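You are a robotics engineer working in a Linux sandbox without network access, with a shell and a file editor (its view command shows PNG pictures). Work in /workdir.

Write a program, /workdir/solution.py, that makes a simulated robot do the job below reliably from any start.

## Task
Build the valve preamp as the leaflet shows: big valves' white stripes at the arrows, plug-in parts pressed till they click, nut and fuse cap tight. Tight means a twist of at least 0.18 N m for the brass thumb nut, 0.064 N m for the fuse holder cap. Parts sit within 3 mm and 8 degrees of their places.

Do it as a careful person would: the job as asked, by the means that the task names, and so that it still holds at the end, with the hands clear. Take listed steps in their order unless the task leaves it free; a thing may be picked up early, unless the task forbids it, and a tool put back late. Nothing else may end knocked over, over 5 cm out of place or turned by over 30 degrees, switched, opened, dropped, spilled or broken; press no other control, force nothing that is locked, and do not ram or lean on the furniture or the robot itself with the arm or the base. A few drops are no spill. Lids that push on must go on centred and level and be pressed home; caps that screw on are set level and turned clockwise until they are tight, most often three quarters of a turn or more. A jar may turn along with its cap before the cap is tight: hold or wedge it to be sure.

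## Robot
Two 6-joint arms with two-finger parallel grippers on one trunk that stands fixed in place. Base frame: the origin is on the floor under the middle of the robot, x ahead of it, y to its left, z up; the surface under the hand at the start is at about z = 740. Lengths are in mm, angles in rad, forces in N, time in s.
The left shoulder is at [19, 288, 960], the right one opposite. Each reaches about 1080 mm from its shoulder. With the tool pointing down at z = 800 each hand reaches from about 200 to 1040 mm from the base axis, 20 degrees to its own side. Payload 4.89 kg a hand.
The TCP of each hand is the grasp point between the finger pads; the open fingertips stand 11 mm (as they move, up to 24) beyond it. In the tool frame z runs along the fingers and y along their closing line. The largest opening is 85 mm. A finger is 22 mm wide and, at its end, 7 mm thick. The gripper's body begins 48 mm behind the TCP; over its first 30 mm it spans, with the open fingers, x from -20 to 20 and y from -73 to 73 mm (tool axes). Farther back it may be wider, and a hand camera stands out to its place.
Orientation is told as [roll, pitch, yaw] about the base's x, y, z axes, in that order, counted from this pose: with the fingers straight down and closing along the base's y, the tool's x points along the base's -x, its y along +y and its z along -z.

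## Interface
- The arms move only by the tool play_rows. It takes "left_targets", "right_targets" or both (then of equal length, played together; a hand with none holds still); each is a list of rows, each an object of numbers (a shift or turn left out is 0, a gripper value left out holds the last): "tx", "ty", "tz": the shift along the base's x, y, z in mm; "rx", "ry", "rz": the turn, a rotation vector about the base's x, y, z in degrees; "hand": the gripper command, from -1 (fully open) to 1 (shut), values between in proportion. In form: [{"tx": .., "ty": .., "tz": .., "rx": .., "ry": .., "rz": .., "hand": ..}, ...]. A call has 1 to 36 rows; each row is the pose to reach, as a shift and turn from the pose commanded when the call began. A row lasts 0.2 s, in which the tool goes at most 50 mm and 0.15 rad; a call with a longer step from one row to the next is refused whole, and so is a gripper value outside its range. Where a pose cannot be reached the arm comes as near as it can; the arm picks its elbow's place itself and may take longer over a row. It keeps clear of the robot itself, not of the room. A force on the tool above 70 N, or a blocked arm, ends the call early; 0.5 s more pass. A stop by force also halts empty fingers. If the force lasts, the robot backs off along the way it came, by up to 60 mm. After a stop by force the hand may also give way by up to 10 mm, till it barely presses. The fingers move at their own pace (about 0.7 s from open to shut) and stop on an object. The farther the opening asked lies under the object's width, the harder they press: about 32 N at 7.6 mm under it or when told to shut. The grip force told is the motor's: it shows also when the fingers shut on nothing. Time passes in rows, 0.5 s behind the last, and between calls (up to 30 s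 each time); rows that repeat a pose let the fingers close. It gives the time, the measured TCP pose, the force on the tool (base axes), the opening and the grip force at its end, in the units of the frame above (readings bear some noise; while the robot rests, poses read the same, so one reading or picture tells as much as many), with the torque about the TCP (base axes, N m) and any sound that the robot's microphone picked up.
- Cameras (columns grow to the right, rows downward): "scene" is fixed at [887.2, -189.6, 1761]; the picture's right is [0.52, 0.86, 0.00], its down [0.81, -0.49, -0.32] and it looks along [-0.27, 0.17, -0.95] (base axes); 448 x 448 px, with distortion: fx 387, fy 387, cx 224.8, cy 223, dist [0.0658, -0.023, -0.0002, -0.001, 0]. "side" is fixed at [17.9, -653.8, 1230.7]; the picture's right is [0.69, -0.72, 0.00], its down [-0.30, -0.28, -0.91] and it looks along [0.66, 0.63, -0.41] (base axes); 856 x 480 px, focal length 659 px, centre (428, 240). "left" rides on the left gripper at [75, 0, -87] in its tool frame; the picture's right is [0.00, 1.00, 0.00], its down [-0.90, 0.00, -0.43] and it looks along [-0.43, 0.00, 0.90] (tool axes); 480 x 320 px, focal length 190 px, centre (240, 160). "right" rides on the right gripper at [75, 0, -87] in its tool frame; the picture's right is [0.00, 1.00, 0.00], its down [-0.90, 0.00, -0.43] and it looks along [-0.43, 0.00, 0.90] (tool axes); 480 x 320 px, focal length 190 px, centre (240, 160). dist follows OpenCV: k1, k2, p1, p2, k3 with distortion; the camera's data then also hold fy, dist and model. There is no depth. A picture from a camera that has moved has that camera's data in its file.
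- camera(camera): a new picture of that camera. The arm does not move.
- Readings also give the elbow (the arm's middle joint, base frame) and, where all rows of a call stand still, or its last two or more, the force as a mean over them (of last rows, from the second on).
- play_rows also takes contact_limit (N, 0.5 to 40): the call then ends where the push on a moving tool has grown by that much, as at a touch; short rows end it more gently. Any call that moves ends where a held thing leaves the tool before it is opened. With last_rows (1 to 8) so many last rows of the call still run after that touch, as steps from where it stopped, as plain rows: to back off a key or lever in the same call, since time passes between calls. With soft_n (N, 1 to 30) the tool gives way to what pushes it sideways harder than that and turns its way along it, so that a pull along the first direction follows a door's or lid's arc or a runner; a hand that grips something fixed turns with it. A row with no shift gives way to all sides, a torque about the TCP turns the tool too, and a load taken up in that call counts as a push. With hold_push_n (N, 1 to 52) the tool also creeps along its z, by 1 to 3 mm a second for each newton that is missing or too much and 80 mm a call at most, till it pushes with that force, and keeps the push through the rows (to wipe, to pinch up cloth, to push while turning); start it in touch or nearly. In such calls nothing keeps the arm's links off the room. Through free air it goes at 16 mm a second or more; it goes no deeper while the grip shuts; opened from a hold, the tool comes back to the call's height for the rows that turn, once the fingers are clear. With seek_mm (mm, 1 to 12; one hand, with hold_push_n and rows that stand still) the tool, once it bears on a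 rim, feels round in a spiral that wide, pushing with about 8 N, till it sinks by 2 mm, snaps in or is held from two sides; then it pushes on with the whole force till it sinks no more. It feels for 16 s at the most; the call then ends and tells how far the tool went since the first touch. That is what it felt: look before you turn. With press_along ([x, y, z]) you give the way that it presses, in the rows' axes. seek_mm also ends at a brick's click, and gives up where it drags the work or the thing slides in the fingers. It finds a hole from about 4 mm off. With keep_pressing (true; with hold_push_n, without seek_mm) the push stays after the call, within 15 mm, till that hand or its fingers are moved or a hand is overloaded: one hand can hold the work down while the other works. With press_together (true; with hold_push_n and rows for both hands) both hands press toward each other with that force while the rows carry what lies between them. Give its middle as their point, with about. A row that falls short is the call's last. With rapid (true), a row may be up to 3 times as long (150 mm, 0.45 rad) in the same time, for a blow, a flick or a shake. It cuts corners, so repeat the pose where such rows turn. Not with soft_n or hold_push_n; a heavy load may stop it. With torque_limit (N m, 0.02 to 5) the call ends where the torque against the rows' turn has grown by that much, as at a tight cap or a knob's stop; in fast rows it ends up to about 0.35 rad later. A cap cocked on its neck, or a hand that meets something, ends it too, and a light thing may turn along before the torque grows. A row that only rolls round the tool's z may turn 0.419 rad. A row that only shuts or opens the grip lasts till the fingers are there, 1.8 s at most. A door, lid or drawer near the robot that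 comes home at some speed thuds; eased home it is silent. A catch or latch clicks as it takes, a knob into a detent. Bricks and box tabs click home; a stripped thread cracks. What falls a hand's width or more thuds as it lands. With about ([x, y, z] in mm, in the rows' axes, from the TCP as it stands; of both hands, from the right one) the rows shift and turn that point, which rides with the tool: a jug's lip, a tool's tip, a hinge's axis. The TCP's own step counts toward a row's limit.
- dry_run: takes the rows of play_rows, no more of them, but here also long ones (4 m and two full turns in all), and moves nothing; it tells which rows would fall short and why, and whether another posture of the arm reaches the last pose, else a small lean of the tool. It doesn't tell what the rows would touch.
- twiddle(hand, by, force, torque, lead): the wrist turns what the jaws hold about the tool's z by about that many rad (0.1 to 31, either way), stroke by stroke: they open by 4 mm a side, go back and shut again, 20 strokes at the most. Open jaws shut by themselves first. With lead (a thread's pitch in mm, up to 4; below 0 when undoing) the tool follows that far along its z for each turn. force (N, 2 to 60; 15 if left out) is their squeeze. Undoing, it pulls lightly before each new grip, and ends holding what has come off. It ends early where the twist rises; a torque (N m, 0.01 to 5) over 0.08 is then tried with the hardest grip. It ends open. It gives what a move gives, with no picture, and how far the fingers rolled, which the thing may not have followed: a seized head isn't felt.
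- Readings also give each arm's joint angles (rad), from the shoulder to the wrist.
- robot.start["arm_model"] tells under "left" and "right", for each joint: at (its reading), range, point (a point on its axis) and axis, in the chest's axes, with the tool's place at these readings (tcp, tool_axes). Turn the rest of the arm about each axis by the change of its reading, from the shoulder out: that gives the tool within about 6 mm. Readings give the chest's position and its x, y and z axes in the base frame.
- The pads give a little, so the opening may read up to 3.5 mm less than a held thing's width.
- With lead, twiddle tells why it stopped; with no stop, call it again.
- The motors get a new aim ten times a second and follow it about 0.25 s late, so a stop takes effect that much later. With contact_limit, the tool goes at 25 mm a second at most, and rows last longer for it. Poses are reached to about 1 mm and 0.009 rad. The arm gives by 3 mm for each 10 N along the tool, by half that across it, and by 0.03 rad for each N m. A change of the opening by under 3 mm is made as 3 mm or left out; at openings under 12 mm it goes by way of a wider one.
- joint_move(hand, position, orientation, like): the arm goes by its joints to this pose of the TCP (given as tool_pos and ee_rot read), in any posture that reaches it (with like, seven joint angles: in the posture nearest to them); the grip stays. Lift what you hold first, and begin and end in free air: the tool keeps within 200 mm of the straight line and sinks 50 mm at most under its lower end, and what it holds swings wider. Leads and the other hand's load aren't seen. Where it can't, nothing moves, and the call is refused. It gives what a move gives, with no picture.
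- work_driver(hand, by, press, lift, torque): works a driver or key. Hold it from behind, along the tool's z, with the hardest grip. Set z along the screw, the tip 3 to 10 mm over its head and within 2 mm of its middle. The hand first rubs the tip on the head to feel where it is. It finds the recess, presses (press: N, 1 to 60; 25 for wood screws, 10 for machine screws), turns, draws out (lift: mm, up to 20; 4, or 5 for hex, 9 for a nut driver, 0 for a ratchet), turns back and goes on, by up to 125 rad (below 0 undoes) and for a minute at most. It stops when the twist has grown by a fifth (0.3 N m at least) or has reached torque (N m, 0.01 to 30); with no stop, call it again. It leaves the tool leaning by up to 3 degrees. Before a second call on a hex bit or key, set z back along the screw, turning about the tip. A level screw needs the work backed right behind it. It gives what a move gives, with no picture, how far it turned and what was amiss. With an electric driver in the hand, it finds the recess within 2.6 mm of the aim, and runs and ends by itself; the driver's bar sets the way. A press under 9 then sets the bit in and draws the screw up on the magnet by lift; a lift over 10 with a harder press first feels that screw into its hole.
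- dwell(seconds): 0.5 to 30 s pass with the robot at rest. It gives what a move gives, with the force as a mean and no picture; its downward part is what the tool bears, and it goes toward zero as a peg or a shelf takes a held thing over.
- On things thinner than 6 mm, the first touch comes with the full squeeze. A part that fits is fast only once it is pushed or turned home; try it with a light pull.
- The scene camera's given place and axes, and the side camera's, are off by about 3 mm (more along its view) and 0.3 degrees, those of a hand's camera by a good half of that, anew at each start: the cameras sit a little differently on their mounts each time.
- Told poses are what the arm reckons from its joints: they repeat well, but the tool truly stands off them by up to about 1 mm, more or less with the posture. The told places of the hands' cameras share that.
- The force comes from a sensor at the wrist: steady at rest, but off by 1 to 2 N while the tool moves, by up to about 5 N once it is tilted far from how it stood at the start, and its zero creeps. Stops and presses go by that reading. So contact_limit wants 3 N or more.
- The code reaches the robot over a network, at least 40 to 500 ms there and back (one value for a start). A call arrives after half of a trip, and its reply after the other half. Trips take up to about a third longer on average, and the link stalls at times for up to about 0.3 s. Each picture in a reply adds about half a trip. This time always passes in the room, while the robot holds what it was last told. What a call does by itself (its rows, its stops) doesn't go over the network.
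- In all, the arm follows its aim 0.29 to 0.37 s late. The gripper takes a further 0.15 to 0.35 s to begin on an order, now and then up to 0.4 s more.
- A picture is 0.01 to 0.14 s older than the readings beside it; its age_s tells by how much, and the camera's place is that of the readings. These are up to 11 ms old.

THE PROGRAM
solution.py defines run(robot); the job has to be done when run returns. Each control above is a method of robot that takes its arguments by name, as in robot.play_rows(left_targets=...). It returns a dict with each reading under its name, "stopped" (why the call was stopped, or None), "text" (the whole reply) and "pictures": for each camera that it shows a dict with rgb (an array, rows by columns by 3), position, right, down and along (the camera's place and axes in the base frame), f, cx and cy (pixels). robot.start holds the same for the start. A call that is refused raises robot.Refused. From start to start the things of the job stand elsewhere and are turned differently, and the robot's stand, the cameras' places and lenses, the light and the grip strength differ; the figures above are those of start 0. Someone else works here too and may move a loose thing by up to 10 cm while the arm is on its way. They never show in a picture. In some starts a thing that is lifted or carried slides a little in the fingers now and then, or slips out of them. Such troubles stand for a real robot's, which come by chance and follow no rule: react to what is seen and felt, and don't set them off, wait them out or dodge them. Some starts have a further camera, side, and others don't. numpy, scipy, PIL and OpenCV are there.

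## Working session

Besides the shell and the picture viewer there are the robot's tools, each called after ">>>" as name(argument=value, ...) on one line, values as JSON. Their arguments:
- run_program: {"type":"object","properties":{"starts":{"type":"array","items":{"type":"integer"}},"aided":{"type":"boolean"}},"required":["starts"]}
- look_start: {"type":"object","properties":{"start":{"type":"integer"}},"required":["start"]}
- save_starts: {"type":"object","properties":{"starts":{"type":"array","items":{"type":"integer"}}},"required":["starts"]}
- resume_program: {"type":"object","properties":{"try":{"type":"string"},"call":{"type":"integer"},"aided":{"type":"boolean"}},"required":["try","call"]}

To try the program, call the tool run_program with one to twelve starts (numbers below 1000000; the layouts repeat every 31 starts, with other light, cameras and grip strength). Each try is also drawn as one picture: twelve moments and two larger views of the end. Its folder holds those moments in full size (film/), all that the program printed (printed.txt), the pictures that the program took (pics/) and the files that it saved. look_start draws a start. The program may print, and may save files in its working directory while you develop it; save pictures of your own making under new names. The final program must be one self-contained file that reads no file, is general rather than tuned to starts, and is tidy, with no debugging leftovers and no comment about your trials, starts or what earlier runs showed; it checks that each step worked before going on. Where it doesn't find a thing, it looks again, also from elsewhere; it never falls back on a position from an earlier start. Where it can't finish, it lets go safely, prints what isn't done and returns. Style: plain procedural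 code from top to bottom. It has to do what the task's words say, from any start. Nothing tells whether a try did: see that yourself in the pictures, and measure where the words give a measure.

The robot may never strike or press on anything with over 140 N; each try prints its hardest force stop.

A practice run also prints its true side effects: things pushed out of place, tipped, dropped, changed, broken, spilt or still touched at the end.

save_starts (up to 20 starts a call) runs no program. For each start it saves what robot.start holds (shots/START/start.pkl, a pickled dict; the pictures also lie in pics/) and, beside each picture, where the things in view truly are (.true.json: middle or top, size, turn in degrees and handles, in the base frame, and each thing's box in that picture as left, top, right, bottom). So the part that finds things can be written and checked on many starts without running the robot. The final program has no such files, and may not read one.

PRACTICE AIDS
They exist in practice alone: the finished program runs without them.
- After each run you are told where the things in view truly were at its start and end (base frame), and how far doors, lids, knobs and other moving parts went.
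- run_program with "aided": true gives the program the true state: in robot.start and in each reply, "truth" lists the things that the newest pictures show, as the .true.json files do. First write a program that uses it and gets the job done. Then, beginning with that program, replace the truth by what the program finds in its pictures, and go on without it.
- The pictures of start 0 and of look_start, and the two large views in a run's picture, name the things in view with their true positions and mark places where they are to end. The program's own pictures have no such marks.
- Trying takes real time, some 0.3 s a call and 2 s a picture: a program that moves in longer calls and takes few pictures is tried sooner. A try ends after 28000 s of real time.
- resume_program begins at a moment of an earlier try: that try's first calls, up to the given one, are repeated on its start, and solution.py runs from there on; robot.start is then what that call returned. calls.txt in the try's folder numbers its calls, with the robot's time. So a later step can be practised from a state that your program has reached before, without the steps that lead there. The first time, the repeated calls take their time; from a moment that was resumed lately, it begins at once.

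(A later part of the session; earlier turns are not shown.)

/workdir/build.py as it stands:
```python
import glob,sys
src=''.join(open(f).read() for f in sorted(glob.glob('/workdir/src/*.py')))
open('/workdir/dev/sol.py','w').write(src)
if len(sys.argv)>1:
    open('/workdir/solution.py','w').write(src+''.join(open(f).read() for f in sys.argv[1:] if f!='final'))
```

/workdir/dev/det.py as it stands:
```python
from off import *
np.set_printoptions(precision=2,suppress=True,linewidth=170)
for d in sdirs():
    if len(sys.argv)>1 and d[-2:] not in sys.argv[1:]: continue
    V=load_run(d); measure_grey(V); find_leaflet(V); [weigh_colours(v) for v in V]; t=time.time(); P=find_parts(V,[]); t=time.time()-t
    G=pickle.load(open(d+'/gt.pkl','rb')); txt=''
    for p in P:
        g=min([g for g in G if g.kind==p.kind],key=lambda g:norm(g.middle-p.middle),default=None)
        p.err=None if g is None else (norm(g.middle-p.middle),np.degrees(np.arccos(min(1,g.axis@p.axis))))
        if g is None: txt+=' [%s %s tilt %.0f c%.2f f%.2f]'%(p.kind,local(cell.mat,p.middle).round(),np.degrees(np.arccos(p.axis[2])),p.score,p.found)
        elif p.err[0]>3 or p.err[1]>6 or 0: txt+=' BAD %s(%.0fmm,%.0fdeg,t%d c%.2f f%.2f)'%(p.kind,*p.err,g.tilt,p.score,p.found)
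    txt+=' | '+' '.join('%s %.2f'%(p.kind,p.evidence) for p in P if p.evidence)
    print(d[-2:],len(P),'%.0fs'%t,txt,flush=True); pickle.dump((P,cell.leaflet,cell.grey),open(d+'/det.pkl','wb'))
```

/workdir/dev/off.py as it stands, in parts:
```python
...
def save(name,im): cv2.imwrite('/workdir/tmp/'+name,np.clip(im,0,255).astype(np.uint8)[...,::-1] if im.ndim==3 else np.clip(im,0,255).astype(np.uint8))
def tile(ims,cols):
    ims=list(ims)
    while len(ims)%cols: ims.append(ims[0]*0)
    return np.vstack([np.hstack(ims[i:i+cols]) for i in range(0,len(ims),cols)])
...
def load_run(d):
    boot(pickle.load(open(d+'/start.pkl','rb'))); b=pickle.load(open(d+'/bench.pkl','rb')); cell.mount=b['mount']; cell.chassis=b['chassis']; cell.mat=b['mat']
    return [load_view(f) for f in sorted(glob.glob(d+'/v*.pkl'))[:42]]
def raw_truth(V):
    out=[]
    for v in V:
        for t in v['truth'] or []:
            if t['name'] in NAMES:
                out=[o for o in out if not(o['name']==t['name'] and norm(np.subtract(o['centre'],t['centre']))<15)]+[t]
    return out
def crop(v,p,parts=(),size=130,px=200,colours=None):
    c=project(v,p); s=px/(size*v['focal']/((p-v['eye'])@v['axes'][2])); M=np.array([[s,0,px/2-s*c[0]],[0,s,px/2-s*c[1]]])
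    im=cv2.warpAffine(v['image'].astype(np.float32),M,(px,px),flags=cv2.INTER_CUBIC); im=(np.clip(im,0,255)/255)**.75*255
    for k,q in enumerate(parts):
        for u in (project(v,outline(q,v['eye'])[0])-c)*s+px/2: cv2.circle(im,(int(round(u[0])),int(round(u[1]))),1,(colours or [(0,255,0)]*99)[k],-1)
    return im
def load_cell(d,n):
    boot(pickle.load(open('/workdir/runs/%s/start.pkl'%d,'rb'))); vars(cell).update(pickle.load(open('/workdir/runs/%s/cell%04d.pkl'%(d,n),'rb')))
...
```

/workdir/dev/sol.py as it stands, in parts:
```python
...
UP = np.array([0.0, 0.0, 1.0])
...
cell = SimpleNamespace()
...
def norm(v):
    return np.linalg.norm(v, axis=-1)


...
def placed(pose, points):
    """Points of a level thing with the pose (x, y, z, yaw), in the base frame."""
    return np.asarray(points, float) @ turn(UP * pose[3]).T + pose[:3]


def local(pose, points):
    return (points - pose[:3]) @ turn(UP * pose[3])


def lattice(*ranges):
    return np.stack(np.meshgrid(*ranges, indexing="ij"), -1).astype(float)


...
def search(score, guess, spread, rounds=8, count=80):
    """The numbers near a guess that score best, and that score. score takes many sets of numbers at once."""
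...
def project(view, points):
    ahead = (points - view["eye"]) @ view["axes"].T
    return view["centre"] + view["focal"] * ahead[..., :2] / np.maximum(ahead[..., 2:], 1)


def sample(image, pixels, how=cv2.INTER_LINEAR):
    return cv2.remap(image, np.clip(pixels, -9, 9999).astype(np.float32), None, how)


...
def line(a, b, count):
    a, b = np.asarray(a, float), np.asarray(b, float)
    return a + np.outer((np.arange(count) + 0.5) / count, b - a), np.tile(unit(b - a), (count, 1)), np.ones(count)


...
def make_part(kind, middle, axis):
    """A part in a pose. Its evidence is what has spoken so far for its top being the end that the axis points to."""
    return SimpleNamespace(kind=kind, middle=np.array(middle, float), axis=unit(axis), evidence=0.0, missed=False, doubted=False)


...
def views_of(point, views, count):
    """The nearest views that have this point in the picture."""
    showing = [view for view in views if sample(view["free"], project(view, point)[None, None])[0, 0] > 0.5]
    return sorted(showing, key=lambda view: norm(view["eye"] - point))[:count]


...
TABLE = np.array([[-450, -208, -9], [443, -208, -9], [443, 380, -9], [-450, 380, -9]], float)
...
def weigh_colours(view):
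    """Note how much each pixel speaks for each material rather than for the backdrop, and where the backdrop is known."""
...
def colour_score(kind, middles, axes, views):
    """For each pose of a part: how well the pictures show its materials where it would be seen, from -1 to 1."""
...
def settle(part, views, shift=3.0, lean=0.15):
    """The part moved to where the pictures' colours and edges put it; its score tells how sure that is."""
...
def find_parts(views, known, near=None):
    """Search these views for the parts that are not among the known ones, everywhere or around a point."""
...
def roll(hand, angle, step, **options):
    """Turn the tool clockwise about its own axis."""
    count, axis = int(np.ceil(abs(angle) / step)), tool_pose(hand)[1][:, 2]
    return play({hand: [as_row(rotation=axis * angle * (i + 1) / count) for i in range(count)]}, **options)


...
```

```bash
cd /workdir; sed -n '/^#### install cap /,$p' runs/014_start107/log.txt | grep -A1 '^#\|close_on' | grep -v '^--\|camera\|look_from\|draw_back' | cut -c1-210 | head -60
```

```text
#### install cap fuse call 400 t 572.0
# loose 11 missed []
409 dry_run g/plan_grip/can_reach  t None real 1127  ['every row is in reach']
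# grip cap right room 2.3 gap 7 lean 0 score 0.91 ev 0.00 est [ 582.6 -156.8  761.1] tilt 0.0 true [428.0, 148.0, 761.0] tilt 0 yaw -114.0 err [ 154.6 -304.8    0.1]
410  take/travel/move  t 588.7 real 1130  
412  close_on/feel_towards/shift_by {'contact_limit': 6} t 591.2 real 1133  
      r [582.9, -157.6, 782.7] [0.0, -0.002, -1.574] F [0.5, -0.3, 0.8] T [0.05, 0.07, 0.0] w 36.4 0.1
413  g/close_on/set_grip  t 592.6 real 1136  
      r [582.9, -157.7, 782.8] [0.002, 0.0, -1.574] F [0.4, -0.4, 1.2] T [0.07, 0.07, 0.01] w 29.2 36.6
414  g/close_on/set_grip  t 594.4 real 1139  
      r [582.9, -157.7, 782.8] [0.002, 0.0, -1.574] F [0.7, -0.1, 0.9] T [0.04, 0.1, 0.0] w 36.4 0.0
415  g/close_on/shift_by  t 595.8 real 1140  
      r [582.7, -157.5, 832.2] [0.0, 0.0, -1.574] F [-0.3, 0.2, 0.1] T [-0.01, -0.05, -0.01] w 36.4 0.0
#! TROUBLE in close_on the cap was not gripped
#### install cap fuse call 417 t 599.7
# loose 11 missed []
424 dry_run g/plan_grip/can_reach  t None real 1158  ['every row is in reach']
# grip cap right room 2.0 gap 7 lean 0 score 0.96 ev 0.00 est [ 582.9 -156.4  761. ] tilt 0.0 true [428.0, 148.0, 761.0] tilt 0 yaw -114.0 err [ 154.9 -304.4    0. ]
425  take/travel/move  t 612.7 real 1161  
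427  close_on/feel_towards/shift_by {'contact_limit': 6} t 615.2 real 1164  
      r [583.7, -155.8, 782.4] [-0.002, -0.004, -1.571] F [0.4, -0.3, 1.2] T [0.06, 0.06, -0.01] w 36.4 0.0
428  g/close_on/set_grip  t 616.8 real 1167  
      r [583.7, -155.9, 782.4] [-0.002, -0.004, -1.571] F [0.1, -0.4, 1.4] T [0.03, 0.04, 0.0] w 28.8 36.5
429  g/close_on/set_grip  t 618.6 real 1170  
      r [583.7, -155.9, 782.4] [-0.002, -0.004, -1.571] F [0.3, -0.4, 1.0] T [0.07, 0.04, -0.01] w 36.4 0.0
430  g/close_on/shift_by  t 619.9 real 1171  
      r [583.0, -155.7, 832.4] [0.0, -0.004, -1.571] F [0.5, -0.6, 0.6] T [0.1, 0.07, -0.02] w 36.4 0.0
#! TROUBLE in close_on the cap was not gripped
#### install cap fuse call 432 t 623.9
# loose 11 missed []
439 dry_run g/plan_grip/can_reach  t None real 1187  ['every row is in reach']
# grip cap right room 1.2 gap 7 lean 0 score 0.88 ev 0.00 est [ 583.4 -156.2  761. ] tilt 0.0 true [428.0, 148.0, 761.0] tilt 0 yaw -114.0 err [ 155.4 -304.2    0. ]
440  take/travel/move  t 637.0 real 1191  
#! TROUBLE in take the cap may have moved
#### install cap fuse call 443 t 641.5
# loose 11 missed []
450 dry_run g/plan_grip/can_reach  t None real 1209  ['every row is in reach']
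# grip cap right room 0.8 gap 7 lean 0 score 0.84 ev 0.00 est [ 580.5 -156.9  761. ] tilt 0.0 true [428.0, 148.0, 761.0] tilt 0 yaw -114.0 err [ 152.5 -304.9    0. ]
451  take/travel/move  t 655.0 real 1212  
453  close_on/feel_towards/shift_by {'contact_limit': 6} t 657.5 real 1214  
      r [580.4, -157.2, 782.3] [-0.003, -0.002, -1.831] F [0.1, -0.4, 0.8] T [0.05, 0.01, 0.0] w 36.4 0.0
454  g/close_on/set_grip  t 658.9 real 1216  
      r [580.4, -157.3, 782.6] [-0.003, -0.002, -1.831] F [-0.4, -0.5, 1.4] T [0.06, -0.01, 0.0] w 30.4 36.6
455  g/close_on/set_grip  t 660.2 real 1221  
      r [580.3, -157.3, 782.5] [-0.003, -0.002, -1.831] F [0.1, -0.3, 0.8] T [0.04, 0.02, -0.01] w 35.6 0.0
456  g/close_on/shift_by  t 661.6 real 1222  
      r [581.0, -157.1, 832.4] [-0.003, -0.002, -1.831] F [0.3, -0.7, 0.1] T [0.1, 0.05, -0.01] w 35.6 0.0
#! TROUBLE in close_on the cap was not gripped
#### install cap fuse call 458 t 665.6
# loose 11 missed []
465 dry_run g/plan_grip/can_reach  t None real 1240  ['every row is in reach']
# grip cap right room 0.9 gap 7 lean 0 score 0.92 ev 0.00 est [ 581.1 -155.9  761. ] tilt 0.0 true [428.0, 148.0, 761.0] tilt 0 yaw -114.0 err [ 153.1 -303.9    0. ]
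466  take/travel/move  t 678.7 real 1243  
#! TROUBLE in take the cap may have moved
#### install cap fuse call 469 t 683.1
# loose 11 missed []
476 dry_run g/plan_grip/can_reach  t None real 1261  ['every row is in reach']
# grip cap right room 3.3 gap 7 lean 12 score 0.92 ev 0.00 est [ 580.9 -155.4  761. ] tilt 0.0 true [428.0, 148.0, 761.0] tilt 0 yaw -114.0 err [ 152.9 -303.4    0. ]
477  take/travel/move  t 696.4 real 1264  
479  close_on/feel_towards/shift_by {'contact_limit': 6} t 698.7 real 1267  
```

```bash
cd /workdir/dev; cat > /tmp/a.py <<'E'
from off import *
d='/workdir/runs/014_start107'
Vs=load_run(d)
print(len(Vs),cell.mat,cell.chassis)
load_cell('014_start107',sorted(int(f[-8:-4]) for f in glob.glob(d+'/cell*.pkl'))[0])
for p in cell.loose: print(p.kind,p.middle,p.axis,'%.2f %.2f'%(p.score,p.found), local(cell.mat,p.middle))
for t in raw_truth(Vs): print(t['name'],t['centre'],t['tilt'])
ims=[]
for p in ([672,-215,765],[582,-157,761],[410,188,765],[428,148,761]):
    p=np.array(p,float); vs=views_of(p,Vs,5)
    ims+=[crop(v,p) for v in vs]+[np.zeros((200,200,3))]*(5-len(vs))
save('a.png',tile(ims,5))
E
PYTHONPATH=. python3 /tmp/a.py; head -c 3000 /workdir/runs/014_start107/log.txt | cut -c1-160 | head -5; cat detall.sh; ls
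```

```text
1  calibrate/park/move  t 2.6 real 44  
      r [429.9, -519.9, 1080.2] [0.002, -0.001, 0.0] F [0.2, 0.4, -0.2] T [-0.06, 0.04, -0.01] w 85.2 0.0
2  find_bench/calibrate/move  t 4.8 real 46  
      l [549.6, 94.7, 915.5] [-0.002, -0.002, 1.504] F [0.0, 0.8, -0.3] T [-0.11, 0.02, 0.01] w 85.2 0.0
3 camera left find_bench/calibrate/look
export OMP_NUM_THREADS=1 OPENBLAS_NUM_THREADS=1
L=($(ls -d ../runs/01[01]*/bench.pkl | sed 's/.*start\([0-9]*\).*/\1/' | sort -n)); n=$((${#L[@]}/2))
python3 det.py ${L[@]:0:$n} > ../tmp/a.txt 2>&1 &  sleep 2; python3 det.py ${L[@]:$n} > ../tmp/b.txt 2>&1; wait; cat ../tmp/a.txt ../tmp/b.txt
cal1.py
cal2.py
det.py
detall.sh
ed.py
fake.py
g.py
gt.py
hook.py
off.py
pal.py
pal2.py
rep.py
sheet.py
sol.py
t1.py
t10.py
t11.py
t12.py
t13.py
t14.py
t15.py
t16.py
t17.py
t2.py
t3.py
t4.py
t5.py
t6.py
t7.py
t8.py
t9.py
vis.py
wrap.py
x1.py
x2.py
x3.py
x4.py
x5.py
x6.py
x7.py
x9.py
xc.py
xlib.pyTraceback (most recent call last):
  File "/tmp/a.py", line 1, in <module>
    from off import *
  File "/workdir/dev/off.py", line 3, in <module>
    import sol; from sol import *
    ^^^^^^^^^^
  File "/workdir/dev/sol.py", line 6, in <module>
    import cv2
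ModuleNotFoundError: No module named 'cv2'
```

View /workdir/tmp/a.png

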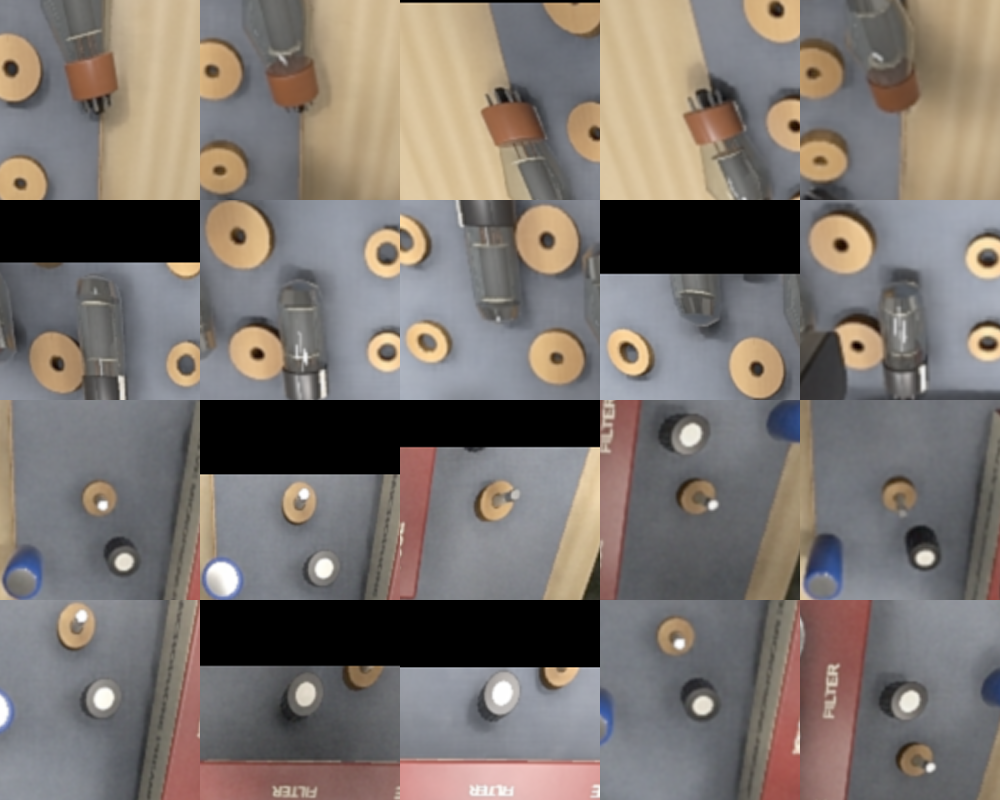

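```bash
cd /workdir/dev; cat > t20.py <<'E'
from off import *
d='/workdir/runs/014_start107'
Vs=load_run(d)
sv=Vs[6:]
load_cell('014_start107',sorted(int(f[-8:-4]) for f in glob.glob(d+'/cell*.pkl'))[0])
print(cell.grey,cell.leaflet, local(cell.mat,cell.leaflet[:3]))
for v in sv: weigh_colours(v)
for kind,p in (('fuse',[410,188,765]),('cap',[428,148,761])):
    q=make_part(kind,p,UP); vs=views_of(q.middle,sv,10)
    f=settle(q,sv); print(kind,f.middle,f.axis,f.score,f.found,colour_score(kind,f.middle[None],f.axis[None],vs))
    print([round(float(sample(v['known'],project(v,q.middle)[None,None]/2)[0,0]),2) for v in vs])
ims=[]
for v in views_of(np.array([428,148,761.]),sv,6):
    ims.append(v['image']*(0.4+0.6*cv2.resize(v['known'],None,fx=2,fy=2)[...,None]))
save('a.png',tile(ims,3))
E
python3 t20.py; grep -n '^#' ../runs/014_start107/log.txt | head -12 | cut -c1-200
```

```text
{'left': array([93.28, 94.43, 98.58], dtype=float32), 'right': array([135.73, 138.  , 143.5 ], dtype=float32)} [792.62 143.59 739.89  -1.7 ] [-51.13 278.3   -9.  ]
fuse [409.68 187.4  765.11] [0. 0. 1.] 1.0834770298220113 0.3335677304921071 [-0.07]
[0.96, 1.0, 1.0, 1.0, 1.0, 1.0, 1.0, 1.0, 1.0, 1.0]
cap [426.82 147.8  761.15] [-0.  0.  1.] 2.27576911952378 0.5252422260921513 [0.55]
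[0.15, 1.0, 0.89, 1.0, 1.0, 0.41, 1.0, 1.0, 1.0, 1.0]
119:# loose 14 missed []
133:# loose 16 missed []
135:# grip output right room 6.9 gap 7 lean 14 score 1.71 ev 0.00 est [ 625.2 -334.   763.8] tilt 104.3 true [626.0, -331.0, 764.0] tilt 107 yaw 34.0 err [-0.8 -3.  -0.2]
143:# close_on  right output intool [ 0.3  0.  15.8] [-57.3   0.   -0. ] foot -22.1 est [ 624.6 -334.3  763.8] tilt 104.3 true [624.0, -333.0, 763.0] tilt 106 yaw 34.0 err [ 0.6 -1.3  0.8] errtool [-1
146:# take  right output intool [ 0.3  0.  15.8] [-57.3   0.   -0. ] foot 37.6 est [ 624.9 -334.3  823.5] tilt 104.4 true [624.0, -333.0, 823.0] tilt 106 yaw 34.0 err [ 0.9 -1.3  0.5] errtool [-1.4  0
162:# put_down est [427.8 396.5 765.6] tilt 89.9 true [431.0, 401.0, 764.0] tilt 91 yaw 30.0 err [-3.2 -4.5  1.6]
163:#### install pad bolt call 93 t 127.6
177:# loose 16 missed []
179:# grip pad left room 7.0 gap 7 lean 0 score 3.02 ev 0.00 est [626.1 314.8 762.8] tilt 0.0 true [627.0, 315.0, 763.0] tilt 0 yaw -91.0 err [-0.9 -0.2 -0.2]
187:# close_on  left pad intool [-0.4  0.  16.9] [ -0.    0.  -57.3] foot -36.2 est [626.2 314.7 762.8] tilt 0.1 true [626.0, 315.0, 764.0] tilt 3 yaw -90.0 err [ 0.2 -0.3 -1.2] errtool [-0.  -0.3  1.
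190:# take  left pad intool [-0.4  0.  16.9] [ -0.    0.  -57.3] foot 23.7 est [625.9 314.7 822.7] tilt 0.1 true [626.0, 315.0, 824.0] tilt 3 yaw -90.0 err [-0.1 -0.3 -1.3] errtool [ 0.2 -0.2  1.3]
196:# chassis 0.85 [548.7  95.8 797. ] -90.72
```

```bash
cd /workdir/dev; cat > t20.py <<'E'
from off import *
d='/workdir/runs/014_start107'
Vs=load_run(d)
sv=Vs[6:]
load_cell('014_start107',sorted(int(f[-8:-4]) for f in glob.glob(d+'/cell*.pkl'))[0])
for v in sv: weigh_colours(v)
_g=sol.guesses_for
def g(kind,views,spots):
    r=_g(kind,views,spots)
    if kind in('cap','fuse'):
        for q in r:
            s=settle(q,views); print('  guess',kind,q.middle,q.axis,'->',s.middle,'%.2f %.2f'%(s.score,s.found))
    return r
sol.guesses_for=g
P=find_parts(sv,[])
for p in P: print(p.kind,p.middle,p.axis,'%.2f %.2f'%(p.score,p.found))
E
python3 t20.py
```

```text
  guess cap [ 301.06 -301.8   752.  ] [0. 0. 1.] -> [ 305.   -301.7   752.12] 1.03 0.12
  guess cap [ 300.88 -316.8   752.  ] [0. 0. 1.] -> [ 304.42 -317.17  752.04] 1.03 0.12
  guess cap [ 301.24 -286.8   752.  ] [0. 0. 1.] -> [ 304.49 -294.01  752.  ] 1.00 0.11
  guess cap [ 301.7  -246.81  752.  ] [0. 0. 1.] -> [ 303.6  -248.75  752.  ] 0.96 0.11
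  guess cap [ 306.35 -276.86  752.3 ] [-0.5   0.87  0.  ] -> [ 303.15 -279.1   751.69] 0.74 0.10
  guess cap [ 301.7  -246.81  752.3 ] [-0. -1.  0.] -> [ 304.6  -250.9   747.76] 0.90 0.16
  guess cap [ 305.94 -311.86  752.3 ] [-0.5  -0.87  0.  ] -> [ 301.86 -314.64  751.38] 0.92 0.12
  guess cap [ 306.35 -276.86  752.3 ] [-0.5  -0.87  0.  ] -> [ 305.16 -284.94  748.89] 1.05 0.18
  guess fuse [431.39 151.7  765.  ] [0. 0. 1.] -> [433.11 154.49 765.13] 1.03 0.17
  guess fuse [312.87 278.1  756.  ] [0. 0. 1.] -> [313.01 279.03 756.05] 0.88 0.10
  guess fuse [314.28 398.09 756.  ] [0. 0. 1.] -> [313.3  401.45 756.  ] 1.07 0.16
  guess fuse [313.45 328.1  756.  ] [0. 0. 1.] -> [312.43 329.23 756.  ] 0.98 0.13
  guess fuse [409.8  186.96 764.89] [0. 0. 1.] -> [409.67 187.4  765.11] 1.08 0.33
  guess fuse [310.8  528.14 744.1 ] [0. 1. 0.] -> [312.05 528.11 743.07] 0.99 0.24
  guess fuse [ 311.65 -251.92  744.1 ] [ 0.5  -0.87  0.  ] -> [ 307.07 -251.79  745.17] 0.55 0.10
  guess fuse [ 311.65 -251.92  744.1 ] [-0.5   0.87  0.  ] -> [ 309.79 -251.45  743.53] 0.67 0.12
  guess fuse [310.1  468.15 744.1 ] [-0. -1.  0.] -> [312.37 467.91 743.18] 1.06 0.24
transformer [491.69 301.35 764.24] [-0.  0.  1.] 2.08 0.40
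capacitor [666.71 179.43 772.08] [-0.01 -0.    1.  ] 2.56 0.57
capacitor [358.35 140.18 771.22] [ 0. -0.  1.] 2.53 0.54
pad [626.41 314.74 762.5 ] [0.01 0.   1.  ] 2.86 0.63
rectifier [ 660.14 -170.35  768.34] [-0.22  0.97  0.11] 1.65 0.42
disc [627.71 414.58 762.66] [0.01 0.   1.  ] 2.70 0.57
output [ 625.16 -332.19  764.85] [ 0.53 -0.79 -0.31] 1.89 0.46
output [ 582.15 -125.47  764.74] [-0.05 -1.   -0.06] 1.47 0.35
nut [487.96 461.36 755.5 ] [-0.  0.  1.] 3.18 0.73
shield [672.29 -36.51 780.43] [-0.01 -0.01  1.  ] 2.40 0.57
shield [355.6   44.08 780.  ] [-0. -0.  1.] 2.19 0.56
knob [ 392.61 -136.8   758.25] [-0. -0.  1.] 2.15 0.50
small [ 464.95 -228.31  777.  ] [0. 0. 1.] 1.73 0.39
small [ 467.88 -110.86  777.01] [0.01 0.01 1.  ] 1.69 0.38
```

```bash
cd /workdir/dev; cat > t20.py <<'E'
from off import *
def ortho(Vs,z=-9):
    g=lattice(np.arange(-520,520,2.),np.arange(-300,420,2.),[z])[:,:,0].transpose(1,0,2)[::-1]
    P=placed(cell.mat,g); tot=np.zeros(P.shape); w=np.zeros(P.shape[:2])
    for v in Vs:
        px=project(v,P); ww=sample(v['free'],px)/norm(P-v['eye'])**6
        tot+=sample(v['image'],px)*ww[...,None]; w+=ww
    im=(tot/(w[...,None]+1e-30)).astype(np.float32).copy()
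    for a,b in zip(TABLE,np.roll(TABLE,1,0)): cv2.line(im,(int((a[0]+520)/2),int((418-a[1])/2)),(int((b[0]+520)/2),int((418-b[1])/2)),(0,255,0),1)
    return im
ims=[]
for s in (107,93,96,98,100,109):
    Vs=load_run('/workdir/runs/014_start%d'%s); ims.append(ortho(Vs[6:]))
save('a.png',tile(ims,2))
E
python3 t20.py
```

```text
(no output)
```

View /workdir/tmp/a.png

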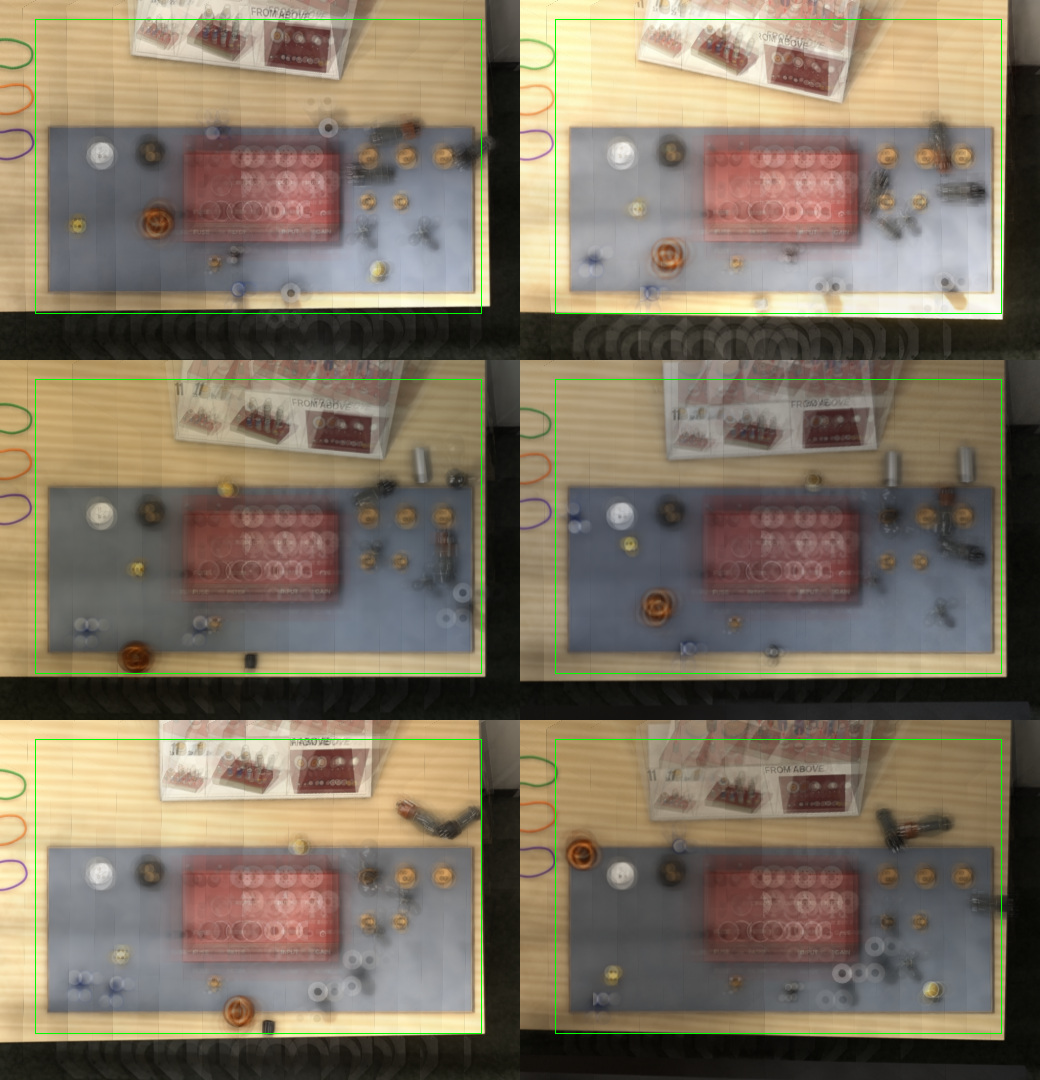

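```bash
cd /workdir; sed -n '/^#### install nut /,$p' runs/014_start109/log.txt | sed -n '/^# bring_to_site/,$p' | grep -v camera | awk '/^[0-9]/{n=$1; w=$2; s=($0~/STOP/)?"STOP":""; next} /^ +[lr] \[/{ if (w~/roll|feel|set_grip/) print n,w,s,$0; next} {print}' | sed 's/[a-z_]*\///g; s/  */ /g' | cut -c1-150 | head -90
```

```text
# bring_to_site right nut intool [ 1.6 0.5 19.9] [ -2.2 0.1 -57.3] foot 64.2 est [501.6 45.6 867.7] tilt 0.4 true [502.0, 45.0, 868.0] tilt 2 yaw 60.0
161 shift_by r [502.5, 46.0, 870.5] [-0.005, -0.038, 0.808] F [0.3, -0.1, -0.1] T [-0.02, 0.03, 0.02] w 25.3 32.7
# lower False right nut intool [ 1.6 0.5 19.9] [ -2.2 0.1 -57.3] foot 47.0 est [501.6 45.6 850.5] tilt 0.4 true [502.0, 45.0, 851.0] tilt 2 yaw 61.0 e
162 set_grip r [502.5, 46.0, 870.5] [-0.005, -0.038, 0.808] F [0.5, -0.2, 0.4] T [0.04, 0.07, 0.02] w 36.8 0.0
# chassis 0.73 [460.4 -55.3 797.1] -88.30
168 shift_by r [500.4, 46.7, 870.9] [-0.002, -0.002, -2.977] F [0.1, -0.3, 0.1] T [0.04, 0.02, 0.01] w 36.8 0.1
169 set_grip r [500.8, 44.9, 871.3] [0.003, -0.002, -2.979] F [0.7, -5.6, 1.3] T [-0.05, 0.0, -0.01] w 25.5 32.6
170 roll r [502.2, 45.1, 870.1] [0.0, -0.005, -1.897] F [6.0, -2.0, 1.8] T [-0.13, -0.09, 0.04] w 23.9 32.8
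171 set_grip r [502.3, 45.1, 870.1] [0.0, -0.005, -1.902] F [0.2, -0.1, 0.2] T [0.01, 0.04, 0.02] w 36.1 0.1
173 set_grip r [499.4, 44.6, 869.2] [0.002, -0.005, -2.974] F [0.7, -9.3, 1.8] T [-0.11, 0.0, -0.01] w 25.5 32.8
174 roll r [502.1, 44.9, 868.1] [-0.005, -0.003, -1.888] F [8.7, -5.8, 1.3] T [-0.14, -0.11, 0.03] w 23.9 33.0
175 set_grip r [502.1, 44.8, 868.1] [-0.005, -0.003, -1.89] F [-0.2, 0.1, -0.2] T [-0.01, -0.04, 0.0] w 36.3 0.0
177 set_grip r [497.6, 44.5, 867.0] [0.007, -0.002, -2.976] F [0.5, -14.1, 1.9] T [-0.32, 0.03, -0.03] w 26.0 32.7
178 roll r [499.4, 46.6, 865.3] [-0.012, -0.01, -1.892] F [7.5, -8.7, 0.8] T [-0.1, -0.03, 0.03] w 23.9 32.9
179 set_grip r [499.5, 46.6, 865.3] [-0.012, -0.01, -1.894] F [0.6, -0.1, -0.1] T [0.02, 0.09, 0.01] w 36.1 0.2
181 set_grip r [497.9, 46.1, 864.1] [0.002, 0.003, -2.974] F [1.1, -10.5, 1.5] T [-0.06, 0.05, 0.0] w 25.5 32.4
182 roll r [498.9, 45.8, 863.3] [-0.002, -0.009, -1.89] F [1.3, -13.0, 2.9] T [-0.2, 0.09, 0.03] w 25.5 32.6
183 set_grip r [498.9, 45.8, 863.4] [-0.004, -0.009, -1.892] F [0.4, 0.0, -0.1] T [0.0, 0.06, 0.01] w 36.3 0.0
185 set_grip r [500.1, 46.8, 862.5] [0.009, 0.009, -2.978] F [2.5, -11.7, 2.3] T [-0.09, 0.01, 0.0] w 25.3 32.5
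186 roll r [499.8, 48.2, 861.4] [-0.003, -0.009, -1.888] F [1.1, -5.7, 2.2] T [-0.07, 0.21, 0.03] w 23.9 33.2
187 set_grip r [499.9, 48.2, 861.4] [-0.003, -0.009, -1.89] F [0.2, -0.4, 0.0] T [0.05, 0.02, 0.01] w 36.1 0.0
189 set_grip r [500.1, 46.8, 861.9] [0.007, 0.002, -2.983] F [0.5, -5.5, 1.3] T [-0.13, 0.04, 0.01] w 25.5 32.5
190 roll r [499.7, 47.7, 860.8] [-0.005, -0.011, -1.896] F [0.3, -5.3, 2.8] T [-0.01, 0.17, 0.04] w 25.5 32.7
191 set_grip r [499.7, 47.7, 860.8] [-0.005, -0.01, -1.899] F [0.5, -0.5, -0.2] T [0.08, 0.06, 0.0] w 36.3 0.1
193 set_grip r [501.1, 47.1, 862.2] [0.005, 0.004, -2.974] F [2.0, -2.2, 0.2] T [-0.07, 0.01, 0.01] w 25.3 33.5
194 roll r [499.7, 48.0, 861.0] [-0.004, -0.007, -1.892] F [-2.6, -0.4, 0.3] T [0.05, 0.33, 0.03] w 23.9 32.9
195 set_grip r [501.1, 47.9, 861.0] [0.009, -0.003, -1.892] F [0.1, -0.3, 0.0] T [0.04, 0.0, 0.02] w 36.1 0.0
197 set_grip r [499.2, 46.6, 861.7] [-0.005, -0.004, -2.978] F [0.3, -0.8, 0.2] T [0.05, 0.03, 0.01] w 25.5 32.5
198 roll STOP r [499.1, 46.7, 860.8] [0.002, 0.001, 1.007] F [0.4, 0.0, -0.1] T [-0.01, 0.03, 0.13] w 24.4 31.6
199 set_grip r [499.1, 46.7, 860.9] [0.002, 0.002, 1.045] F [0.5, -0.2, -0.2] T [0.03, 0.07, 0.01] w 36.3 0.1
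201 set_grip r [500.6, 47.0, 863.1] [0.0, -0.003, -2.969] F [1.0, 0.3, -0.3] T [0.03, 0.05, 0.08] w 24.8 32.7
202 roll STOP r [500.6, 47.0, 863.0] [0.0, -0.004, -3.006] F [0.1, -0.3, -0.3] T [0.02, 0.03, 0.02] w 24.8 32.5
203 set_grip r [500.6, 47.0, 863.1] [0.0, -0.004, -3.004] F [-0.2, -0.2, -0.6] T [0.02, -0.02, 0.0] w 35.6 0.1
205 set_grip r [500.6, 47.0, 863.1] [0.0, -0.004, -2.972] F [-0.2, -0.5, 0.4] T [0.13, -0.02, 0.15] w 24.4 32.2
206 roll STOP r [500.6, 46.9, 863.1] [0.0, -0.003, -3.028] F [0.3, -0.2, 0.2] T [0.01, 0.03, -0.03] w 24.4 32.3
207 set_grip r [500.6, 47.0, 863.1] [0.0, -0.003, -3.025] F [0.3, 0.0, 0.0] T [0.01, 0.04, 0.02] w 36.3 0.1
209 set_grip r [500.6, 47.0, 863.2] [0.0, -0.003, -2.979] F [-0.5, -1.3, 1.0] T [0.12, 0.13, -0.04] w 23.9 32.5
210 roll STOP r [500.7, 47.0, 863.2] [0.0, -0.003, -3.007] F [0.0, -0.1, -0.4] T [0.02, 0.0, -0.16] w 23.9 33.0
211 set_grip r [500.7, 47.0, 863.2] [0.0, -0.004, -2.997] F [0.2, -0.1, -0.3] T [0.02, 0.02, 0.02] w 36.1 0.1
213 set_grip r [500.6, 47.0, 863.3] [0.0, -0.003, -2.979] F [0.6, -0.5, -0.1] T [-0.1, 0.08, -0.01] w 23.9 32.9
214 roll STOP r [500.7, 47.0, 863.3] [0.0, -0.004, -3.009] F [0.3, -0.6, 0.0] T [0.09, 0.03, -0.18] w 23.9 32.9
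215 set_grip r [500.7, 47.0, 863.3] [0.0, -0.004, -2.999] F [0.3, -0.2, 0.0] T [0.03, 0.04, 0.01] w 36.1 0.1
217 set_grip r [500.7, 47.0, 863.3] [0.0, -0.004, -2.981] F [1.1, 0.2, 0.1] T [-0.14, 0.0, 0.01] w 23.9 33.0
218 roll STOP r [500.7, 47.0, 863.3] [0.0, -0.003, -3.009] F [0.2, -0.3, -0.3] T [0.04, 0.03, -0.17] w 23.9 33.3
219 set_grip r [500.7, 47.0, 863.3] [0.0, -0.003, -2.999] F [0.3, -0.3, -0.2] T [0.04, 0.03, 0.0] w 36.1 0.1
221 set_grip r [500.7, 47.0, 863.4] [0.0, -0.003, -2.983] F [-0.4, -1.5, 1.0] T [0.28, 0.14, -0.03] w 23.9 32.5
222 roll STOP r [500.7, 47.0, 863.4] [0.0, -0.004, -3.02] F [0.2, -0.5, -0.1] T [0.07, 0.02, -0.15] w 23.9 33.1
223 set_grip r [500.7, 47.0, 863.4] [0.0, -0.004, -3.009] F [0.4, -0.4, -0.2] T [0.07, 0.04, 0.02] w 36.3 0.1
225 set_grip r [500.8, 47.0, 863.5] [0.0, -0.004, -2.976] F [1.0, 0.5, -0.3] T [-0.16, -0.07, -0.01] w 23.9 32.9
226 roll STOP r [500.8, 47.0, 863.5] [0.0, -0.003, -3.014] F [0.4, -0.1, -0.4] T [0.0, 0.05, -0.17] w 23.9 32.8
227 set_grip r [500.8, 47.0, 863.5] [0.0, -0.004, -3.004] F [0.4, -0.3, -0.4] T [0.05, 0.05, 0.01] w 36.1 0.0
229 set_grip r [500.8, 47.2, 863.5] [0.0, -0.003, -2.977] F [-0.1, 0.4, -0.2] T [0.13, 0.01, 0.04] w 23.9 32.5
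230 roll STOP r [500.5, 47.1, 863.4] [0.0, -0.003, -3.025] F [0.2, -0.1, -0.2] T [0.04, 0.02, -0.14] w 23.9 32.7
231 set_grip r [500.5, 47.1, 863.5] [0.0, -0.003, -3.014] F [0.1, -0.2, 0.0] T [0.03, 0.0, 0.02] w 36.3 0.0
233 set_grip r [500.5, 47.2, 863.5] [0.0, -0.004, -2.981] F [-0.3, 0.0, -0.1] T [0.21, 0.03, 0.01] w 23.9 32.6
234 roll STOP r [500.5, 47.1, 863.5] [0.0, -0.003, -3.028] F [0.2, -0.3, 0.0] T [0.02, 0.03, -0.16] w 23.9 33.1
235 set_grip r [500.5, 47.1, 863.5] [0.0, -0.003, -3.018] F [0.4, -0.3, -0.1] T [0.05, 0.05, 0.0] w 36.3 0.1
237 set_grip r [500.5, 47.2, 863.6] [-0.002, -0.003, -2.983] F [0.7, 0.6, -0.2] T [-0.11, -0.04, -0.02] w 23.9 33.0
238 roll STOP r [500.5, 47.1, 863.6] [0.0, -0.004, -3.028] F [0.3, -0.1, -0.3] T [0.01, 0.02, -0.15] w 23.9 33.0
239 set_grip r [500.5, 47.1, 863.6] [0.0, -0.004, -3.018] F [0.3, -0.3, -0.4] T [0.04, 0.03, 0.01] w 36.3 0.0
241 set_grip r [500.5, 47.2, 863.6] [0.0, -0.003, -2.981] F [0.3, -0.1, 0.2] T [-0.17, -0.03, -0.05] w 24.4 32.4
242 roll STOP r [500.6, 47.1, 863.6] [0.0, -0.003, -3.028] F [0.4, -0.1, -0.2] T [0.02, 0.06, -0.16] w 23.9 32.6
243 set_grip r [500.6, 47.1, 863.6] [0.0, -0.004, -3.018] F [0.4, -0.2, -0.3] T [0.03, 0.07, 0.0] w 36.3 0.0
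245 set_grip r [500.6, 47.2, 863.7] [-0.002, -0.003, -2.983] F [-0.3, 0.5, -0.2] T [0.13, 0.04, -0.03] w 24.4 32.7
246 roll STOP r [500.6, 47.1, 863.7] [0.0, -0.004, -3.028] F [0.2, -0.5, 0.1] T [0.04, 0.03, -0.16] w 23.9 32.7
247 set_grip r [500.6, 47.1, 863.7] [0.0, -0.003, -3.019] F [0.2, -0.2, 0.2] T [0.02, 0.02, 0.01] w 36.3 0.0
249 set_grip r [500.6, 47.2, 863.7] [-0.002, -0.003, -2.983] F [0.8, 0.6, -0.1] T [-0.16, -0.05, -0.03] w 24.4 33.0
250 roll STOP r [500.6, 47.1, 863.7] [0.0, -0.004, -3.03] F [0.2, -0.5, -0.3] T [0.07, 0.03, -0.15] w 23.9 32.5
251 set_grip r [500.6, 47.1, 863.7] [0.0, -0.004, -3.019] F [0.3, -0.5, -0.5] T [0.08, 0.03, 0.0] w 36.3 0.0
253 set_grip r [500.6, 47.2, 863.8] [0.0, -0.003, -2.983] F [0.2, -0.3, -0.1] T [0.24, 0.14, -0.09] w 24.4 32.6
254 roll STOP r [500.6, 47.1, 863.8] [0.0, -0.003, -3.03] F [0.7, 0.0, -0.3] T [-0.02, 0.08, -0.16] w 23.9 33.1
255 set_grip r [500.6, 47.2, 863.8] [0.0, -0.004, -3.019] F [0.1, 0.1, -0.4] T [-0.02, 0.01, 0.0] w 36.3 0.0
257 set_grip r [500.6, 47.2, 863.9] [0.0, -0.005, -2.981] F [0.1, 0.6, -0.1] T [0.12, 0.02, -0.02] w 24.4 33.1
258 roll STOP r [500.6, 47.1, 863.9] [0.0, -0.005, -3.028] F [0.4, -0.4, -0.4] T [0.05, 0.06, -0.16] w 23.9 32.7
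259 set_grip r [500.6, 47.2, 863.9] [0.0, -0.003, -3.02] F [0.5, -0.4, -0.3] T [0.07, 0.06, 0.01] w 36.3 0.1
261 set_grip r [500.6, 47.2, 863.9] [0.0, -0.005, -2.985] F [0.9, 0.7, -0.3] T [-0.1, -0.02, -0.04] w 24.4 33.2
262 roll STOP r [500.6, 47.1, 863.9] [0.0, -0.005, -3.033] F [0.2, 0.0, -0.3] T [-0.01, 0.03, -0.16] w 23.9 32.7
263 set_grip r [500.7, 47.1, 863.9] [0.0, -0.005, -3.023] F [0.2, -0.1, -0.2] T [0.02, 0.04, 0.01] w 36.3 0.1
265 set_grip r [500.6, 47.2, 863.9] [0.0, -0.005, -2.977] F [0.4, -0.1, -0.5] T [0.02, 0.05, 0.0] w 39.1 0.0
#! TROUBLE in install the nut did not come tight
#### install nut bolt call 268 t 385.1
# chassis 0.76 [460.7 -55. 797.1] -88.13
273 shift_by l [500.9, 46.4, 871.1] [0.002, -0.005, 2.229] F [0.2, 0.1, 0.2] T [-0.01, 0.06, 0.02] w 36.8 0.0
274 set_grip l [500.6, 46.1, 874.6] [-0.005, -0.005, 2.229] F [-2.4, 0.3, 8.2] T [0.01, 0.12, -0.01] w 0.0 23.2
275 set_grip l [500.6, 46.1, 874.7] [-0.007, -0.005, 2.229] F [0.0, 0.0, -0.1] T [0.0, 0.04, -0.01] w 38.9 0.1
#! TROUBLE in install the nut did not come tight
#### install nut bolt call 278 t 400.9
# chassis 0.75 [460.5 -54.9 797.1] -88.14
284 shift_by l [500.1, 46.0, 871.9] [0.0, 0.0, 2.229] F [0.5, -0.2, 0.1] T [0.01, 0.1, 0.0] w 36.1 0.0
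285 set_grip l [499.6, 45.8, 871.2] [0.0, 0.0, 2.231] F [-0.5, -0.9, 1.1] T [0.04, 0.08, 0.05] w 25.5 32.5
```

```bash
cd /workdir; grep -h 'heard' runs/014_start109/log.txt | grep -v snap | head -3; sed -n '/^#### install output out2/,/^#### install capac/p' runs/014_start101/log.txt | grep '^#' | sed 's/est \[[^]]*\]//; s/err \[[^]]*\]//; s/  */ /g' | cut -c1-200; for d in runs/014_*; do echo $d $(grep '^# \(bring_to_site\|push\|lower True\|done\).*\(rectifier\|output\)' $d/log.txt | python3 -c "
import sys,re
o=''
for l in sys.stdin:
    y=re.search(r' yaw (\S+)',l); e=re.search(r'estyaw (\S+) chassis (\S+)',l)
    if not y: continue
    y=float(y.group(1))
    if e: c=float(e.group(2)); o+=' %s %.1f(est %.1f)'%(l[2],(y-c+180)%360-180,(float(e.group(1))-c+180)%360-180)
    else: o+=' done %.1f |'%((y-c+180)%360-180)
print(o)"); done
```

```text
#### install output out2 call 438 t 756.8
# loose 8 missed []
# grip output right room 3.9 gap 7 lean 14 score 1.60 ev -0.00 tilt 92.3 true [480.0, -252.0, 764.0] tilt 91 yaw -144.0 
# close_on right output intool [23.9 0. 14.3] [ 56.1 0. -11.7] foot -31.1 tilt 92.3 true [480.0, -251.0, 764.0] tilt 91 yaw -144.0 errtool [ 2.1 -0.6 -0.6]
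# take right output intool [23.9 0. 14.3] [ 56.1 0. -11.7] foot 28.5 tilt 92.3 true [479.0, -252.0, 824.0] tilt 91 yaw -144.0 errtool [ 2.4 0.3 -0.3]
# refit found 0.44
# show right output intool [23.5 0.1 14. ] [ 55.8 0.3 -13. ] foot 208.2 tilt 109.4 true [485.0, -65.0, 991.0] tilt 109 yaw 17.0 errtool [ 1.9 0.3 -0.5]
# close_on right output intool [23.5 0.1 14. ] [ 55.8 0.3 -13. ] foot 173.0 tilt 44.8 true [470.0, -57.0, 1000.0] tilt 45 yaw -158.0 errtool [ 2.4 0.5 -0.9]
# close_on left output intool [-0.6 0. 42.5] [ -0. 0. -57.3] foot 173.2 tilt 44.7 true [470.0, -57.0, 1000.0] tilt 45 yaw -158.0 errtool [-0.3 -0.2 -2.9]
# hand_over left output intool [-0.6 0. 42.5] [ -0. 0. -57.3] foot 173.1 tilt 44.6 true [470.0, -57.0, 1000.0] tilt 45 yaw -158.0 errtool [-0.2 -0.3 -2.9]
# refit found 0.62
# stripe contrast 0.93
# show left output intool [-0.9 0.2 42.1] [ 0.2 -0.1 -57.3] foot 173.4 tilt 44.8 true [470.0, -56.0, 1000.0] tilt 45 yaw 68.0 errtool [-0.8 0.9 -3.2] estyaw 78.9 chassis -90.2
# chassis 0.76 [467.4 -56.8 797. ] -90.10
# bring_to_site left output intool [-0.9 0.2 42.1] [ 0.2 -0.1 -57.3] foot 22.4 tilt 0.0 true [513.0, -165.0, 861.0] tilt 0 yaw -99.0 errtool [ 0.9 -0.5 -3.4] estyaw -90.5 chassis -90.1
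# lower False left output intool [-0.9 0.2 42.1] [ 0.2 -0.1 -57.3] foot 5.2 tilt 0.1 true [513.0, -165.0, 844.0] tilt 1 yaw -99.0 errtool [ 0.4 -0.5 -3.2] estyaw -90.5 chassis -90.1
# push True left output intool [-0.9 0.2 42.1] [ 0.2 -0.1 -57.3] foot 3.5 tilt 0.3 true [512.0, -165.0, 843.0] tilt 0 yaw -99.0 errtool [-0.3 0.1 -2.5] estyaw -90.3 chassis -90.1
# sits True
# stripe contrast 0.74
# stripe_error -10.4
# done output out2 tilt 0.0 true [512.0, -165.0, 843.0] tilt 0 yaw -99.0 
#### install capacitor filter1 call 506 t 859.8
runs/014_start100 b -2.9(est -0.2) p -2.9(est -0.1) done -2.9 | b -1.0(est -0.4) p -1.0(est -0.4) done -1.0 | b -3.0(est 0.0) p -3.0(est 0.0) done -3.0 |
runs/014_start101 b -0.8(est 0.2) p -2.8(est -0.2) l -1.8(est -0.2) done -1.8 | b -0.8(est 0.4) p -0.8(est 0.3) done -0.8 | b -8.9(est -0.4) p -8.9(est -0.2) done -8.9 |
runs/014_start104 b -0.9(est -0.3) p -0.9(est -0.4) done -0.9 | b 11.1(est 14.3) p -2.9(est 0.2) done -2.9 | b -3.0(est -0.3) p -2.0(est -0.5) done -2.0 |
runs/014_start107
runs/014_start109
runs/014_start111 b -0.8(est -0.4) p -0.8(est -0.4) done -0.8 | b 0.3(est 0.0) p 0.3(est 0.1) done 0.3 | b 1.1(est -0.4) p 1.1(est -0.3) done 1.1 |
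runs/014_start112 b 0.4(est -0.3) p 0.4(est -0.3) done 0.4 | b -0.6(est 0.5) p 0.4(est 0.3) done 0.4 | b 0.4(est 0.0) p 0.4(est -0.1) done 0.4 |
runs/014_start116 b 0.1(est -0.3) p 0.1(est -0.4) done 0.1 | b 1.5(est 0.4) p 1.5(est 0.3) done 1.5 | b -0.6(est -0.1) p -0.6(est -0.1) done -0.6 |
runs/014_start117 b -2.2(est -0.3) p -2.2(est -0.4) done -2.2 | b -1.1(est -0.1) p -0.1(est -0.3) done -0.1 | b -0.1(est -0.1) p -0.1(est -0.1) done -0.1 |
runs/014_start93 b -0.3(est -0.1) p -0.3(est -0.1) done -0.3 | b 1.7(est 0.0) p 0.7(est 0.0) done 0.7 | b -0.2(est 0.3) p -0.2(est 0.5) done -0.2 |
runs/014_start96 b -1.0(est 0.4) p -1.0(est 0.3) done -1.0 | b -3.2(est 0.0) p -3.2(est 0.0) done -3.2 | b 0.0(est 0.2) p 0.0(est 0.2) done 0.0 |
runs/014_start98 b -0.7(est -0.4) p -0.7(est -0.4) done -0.7 | b 0.4(est 0.1) p 0.4(est 0.0) done 0.4 | b -131.6(est 0.0) p -136.6(est -1.1) p -136.6(est -1.1) p -136.6(est -1.1) p -136.6(est -1.1) b -4.6(est -0.2) p -3.6(est -0.2) done -3.6 |
```

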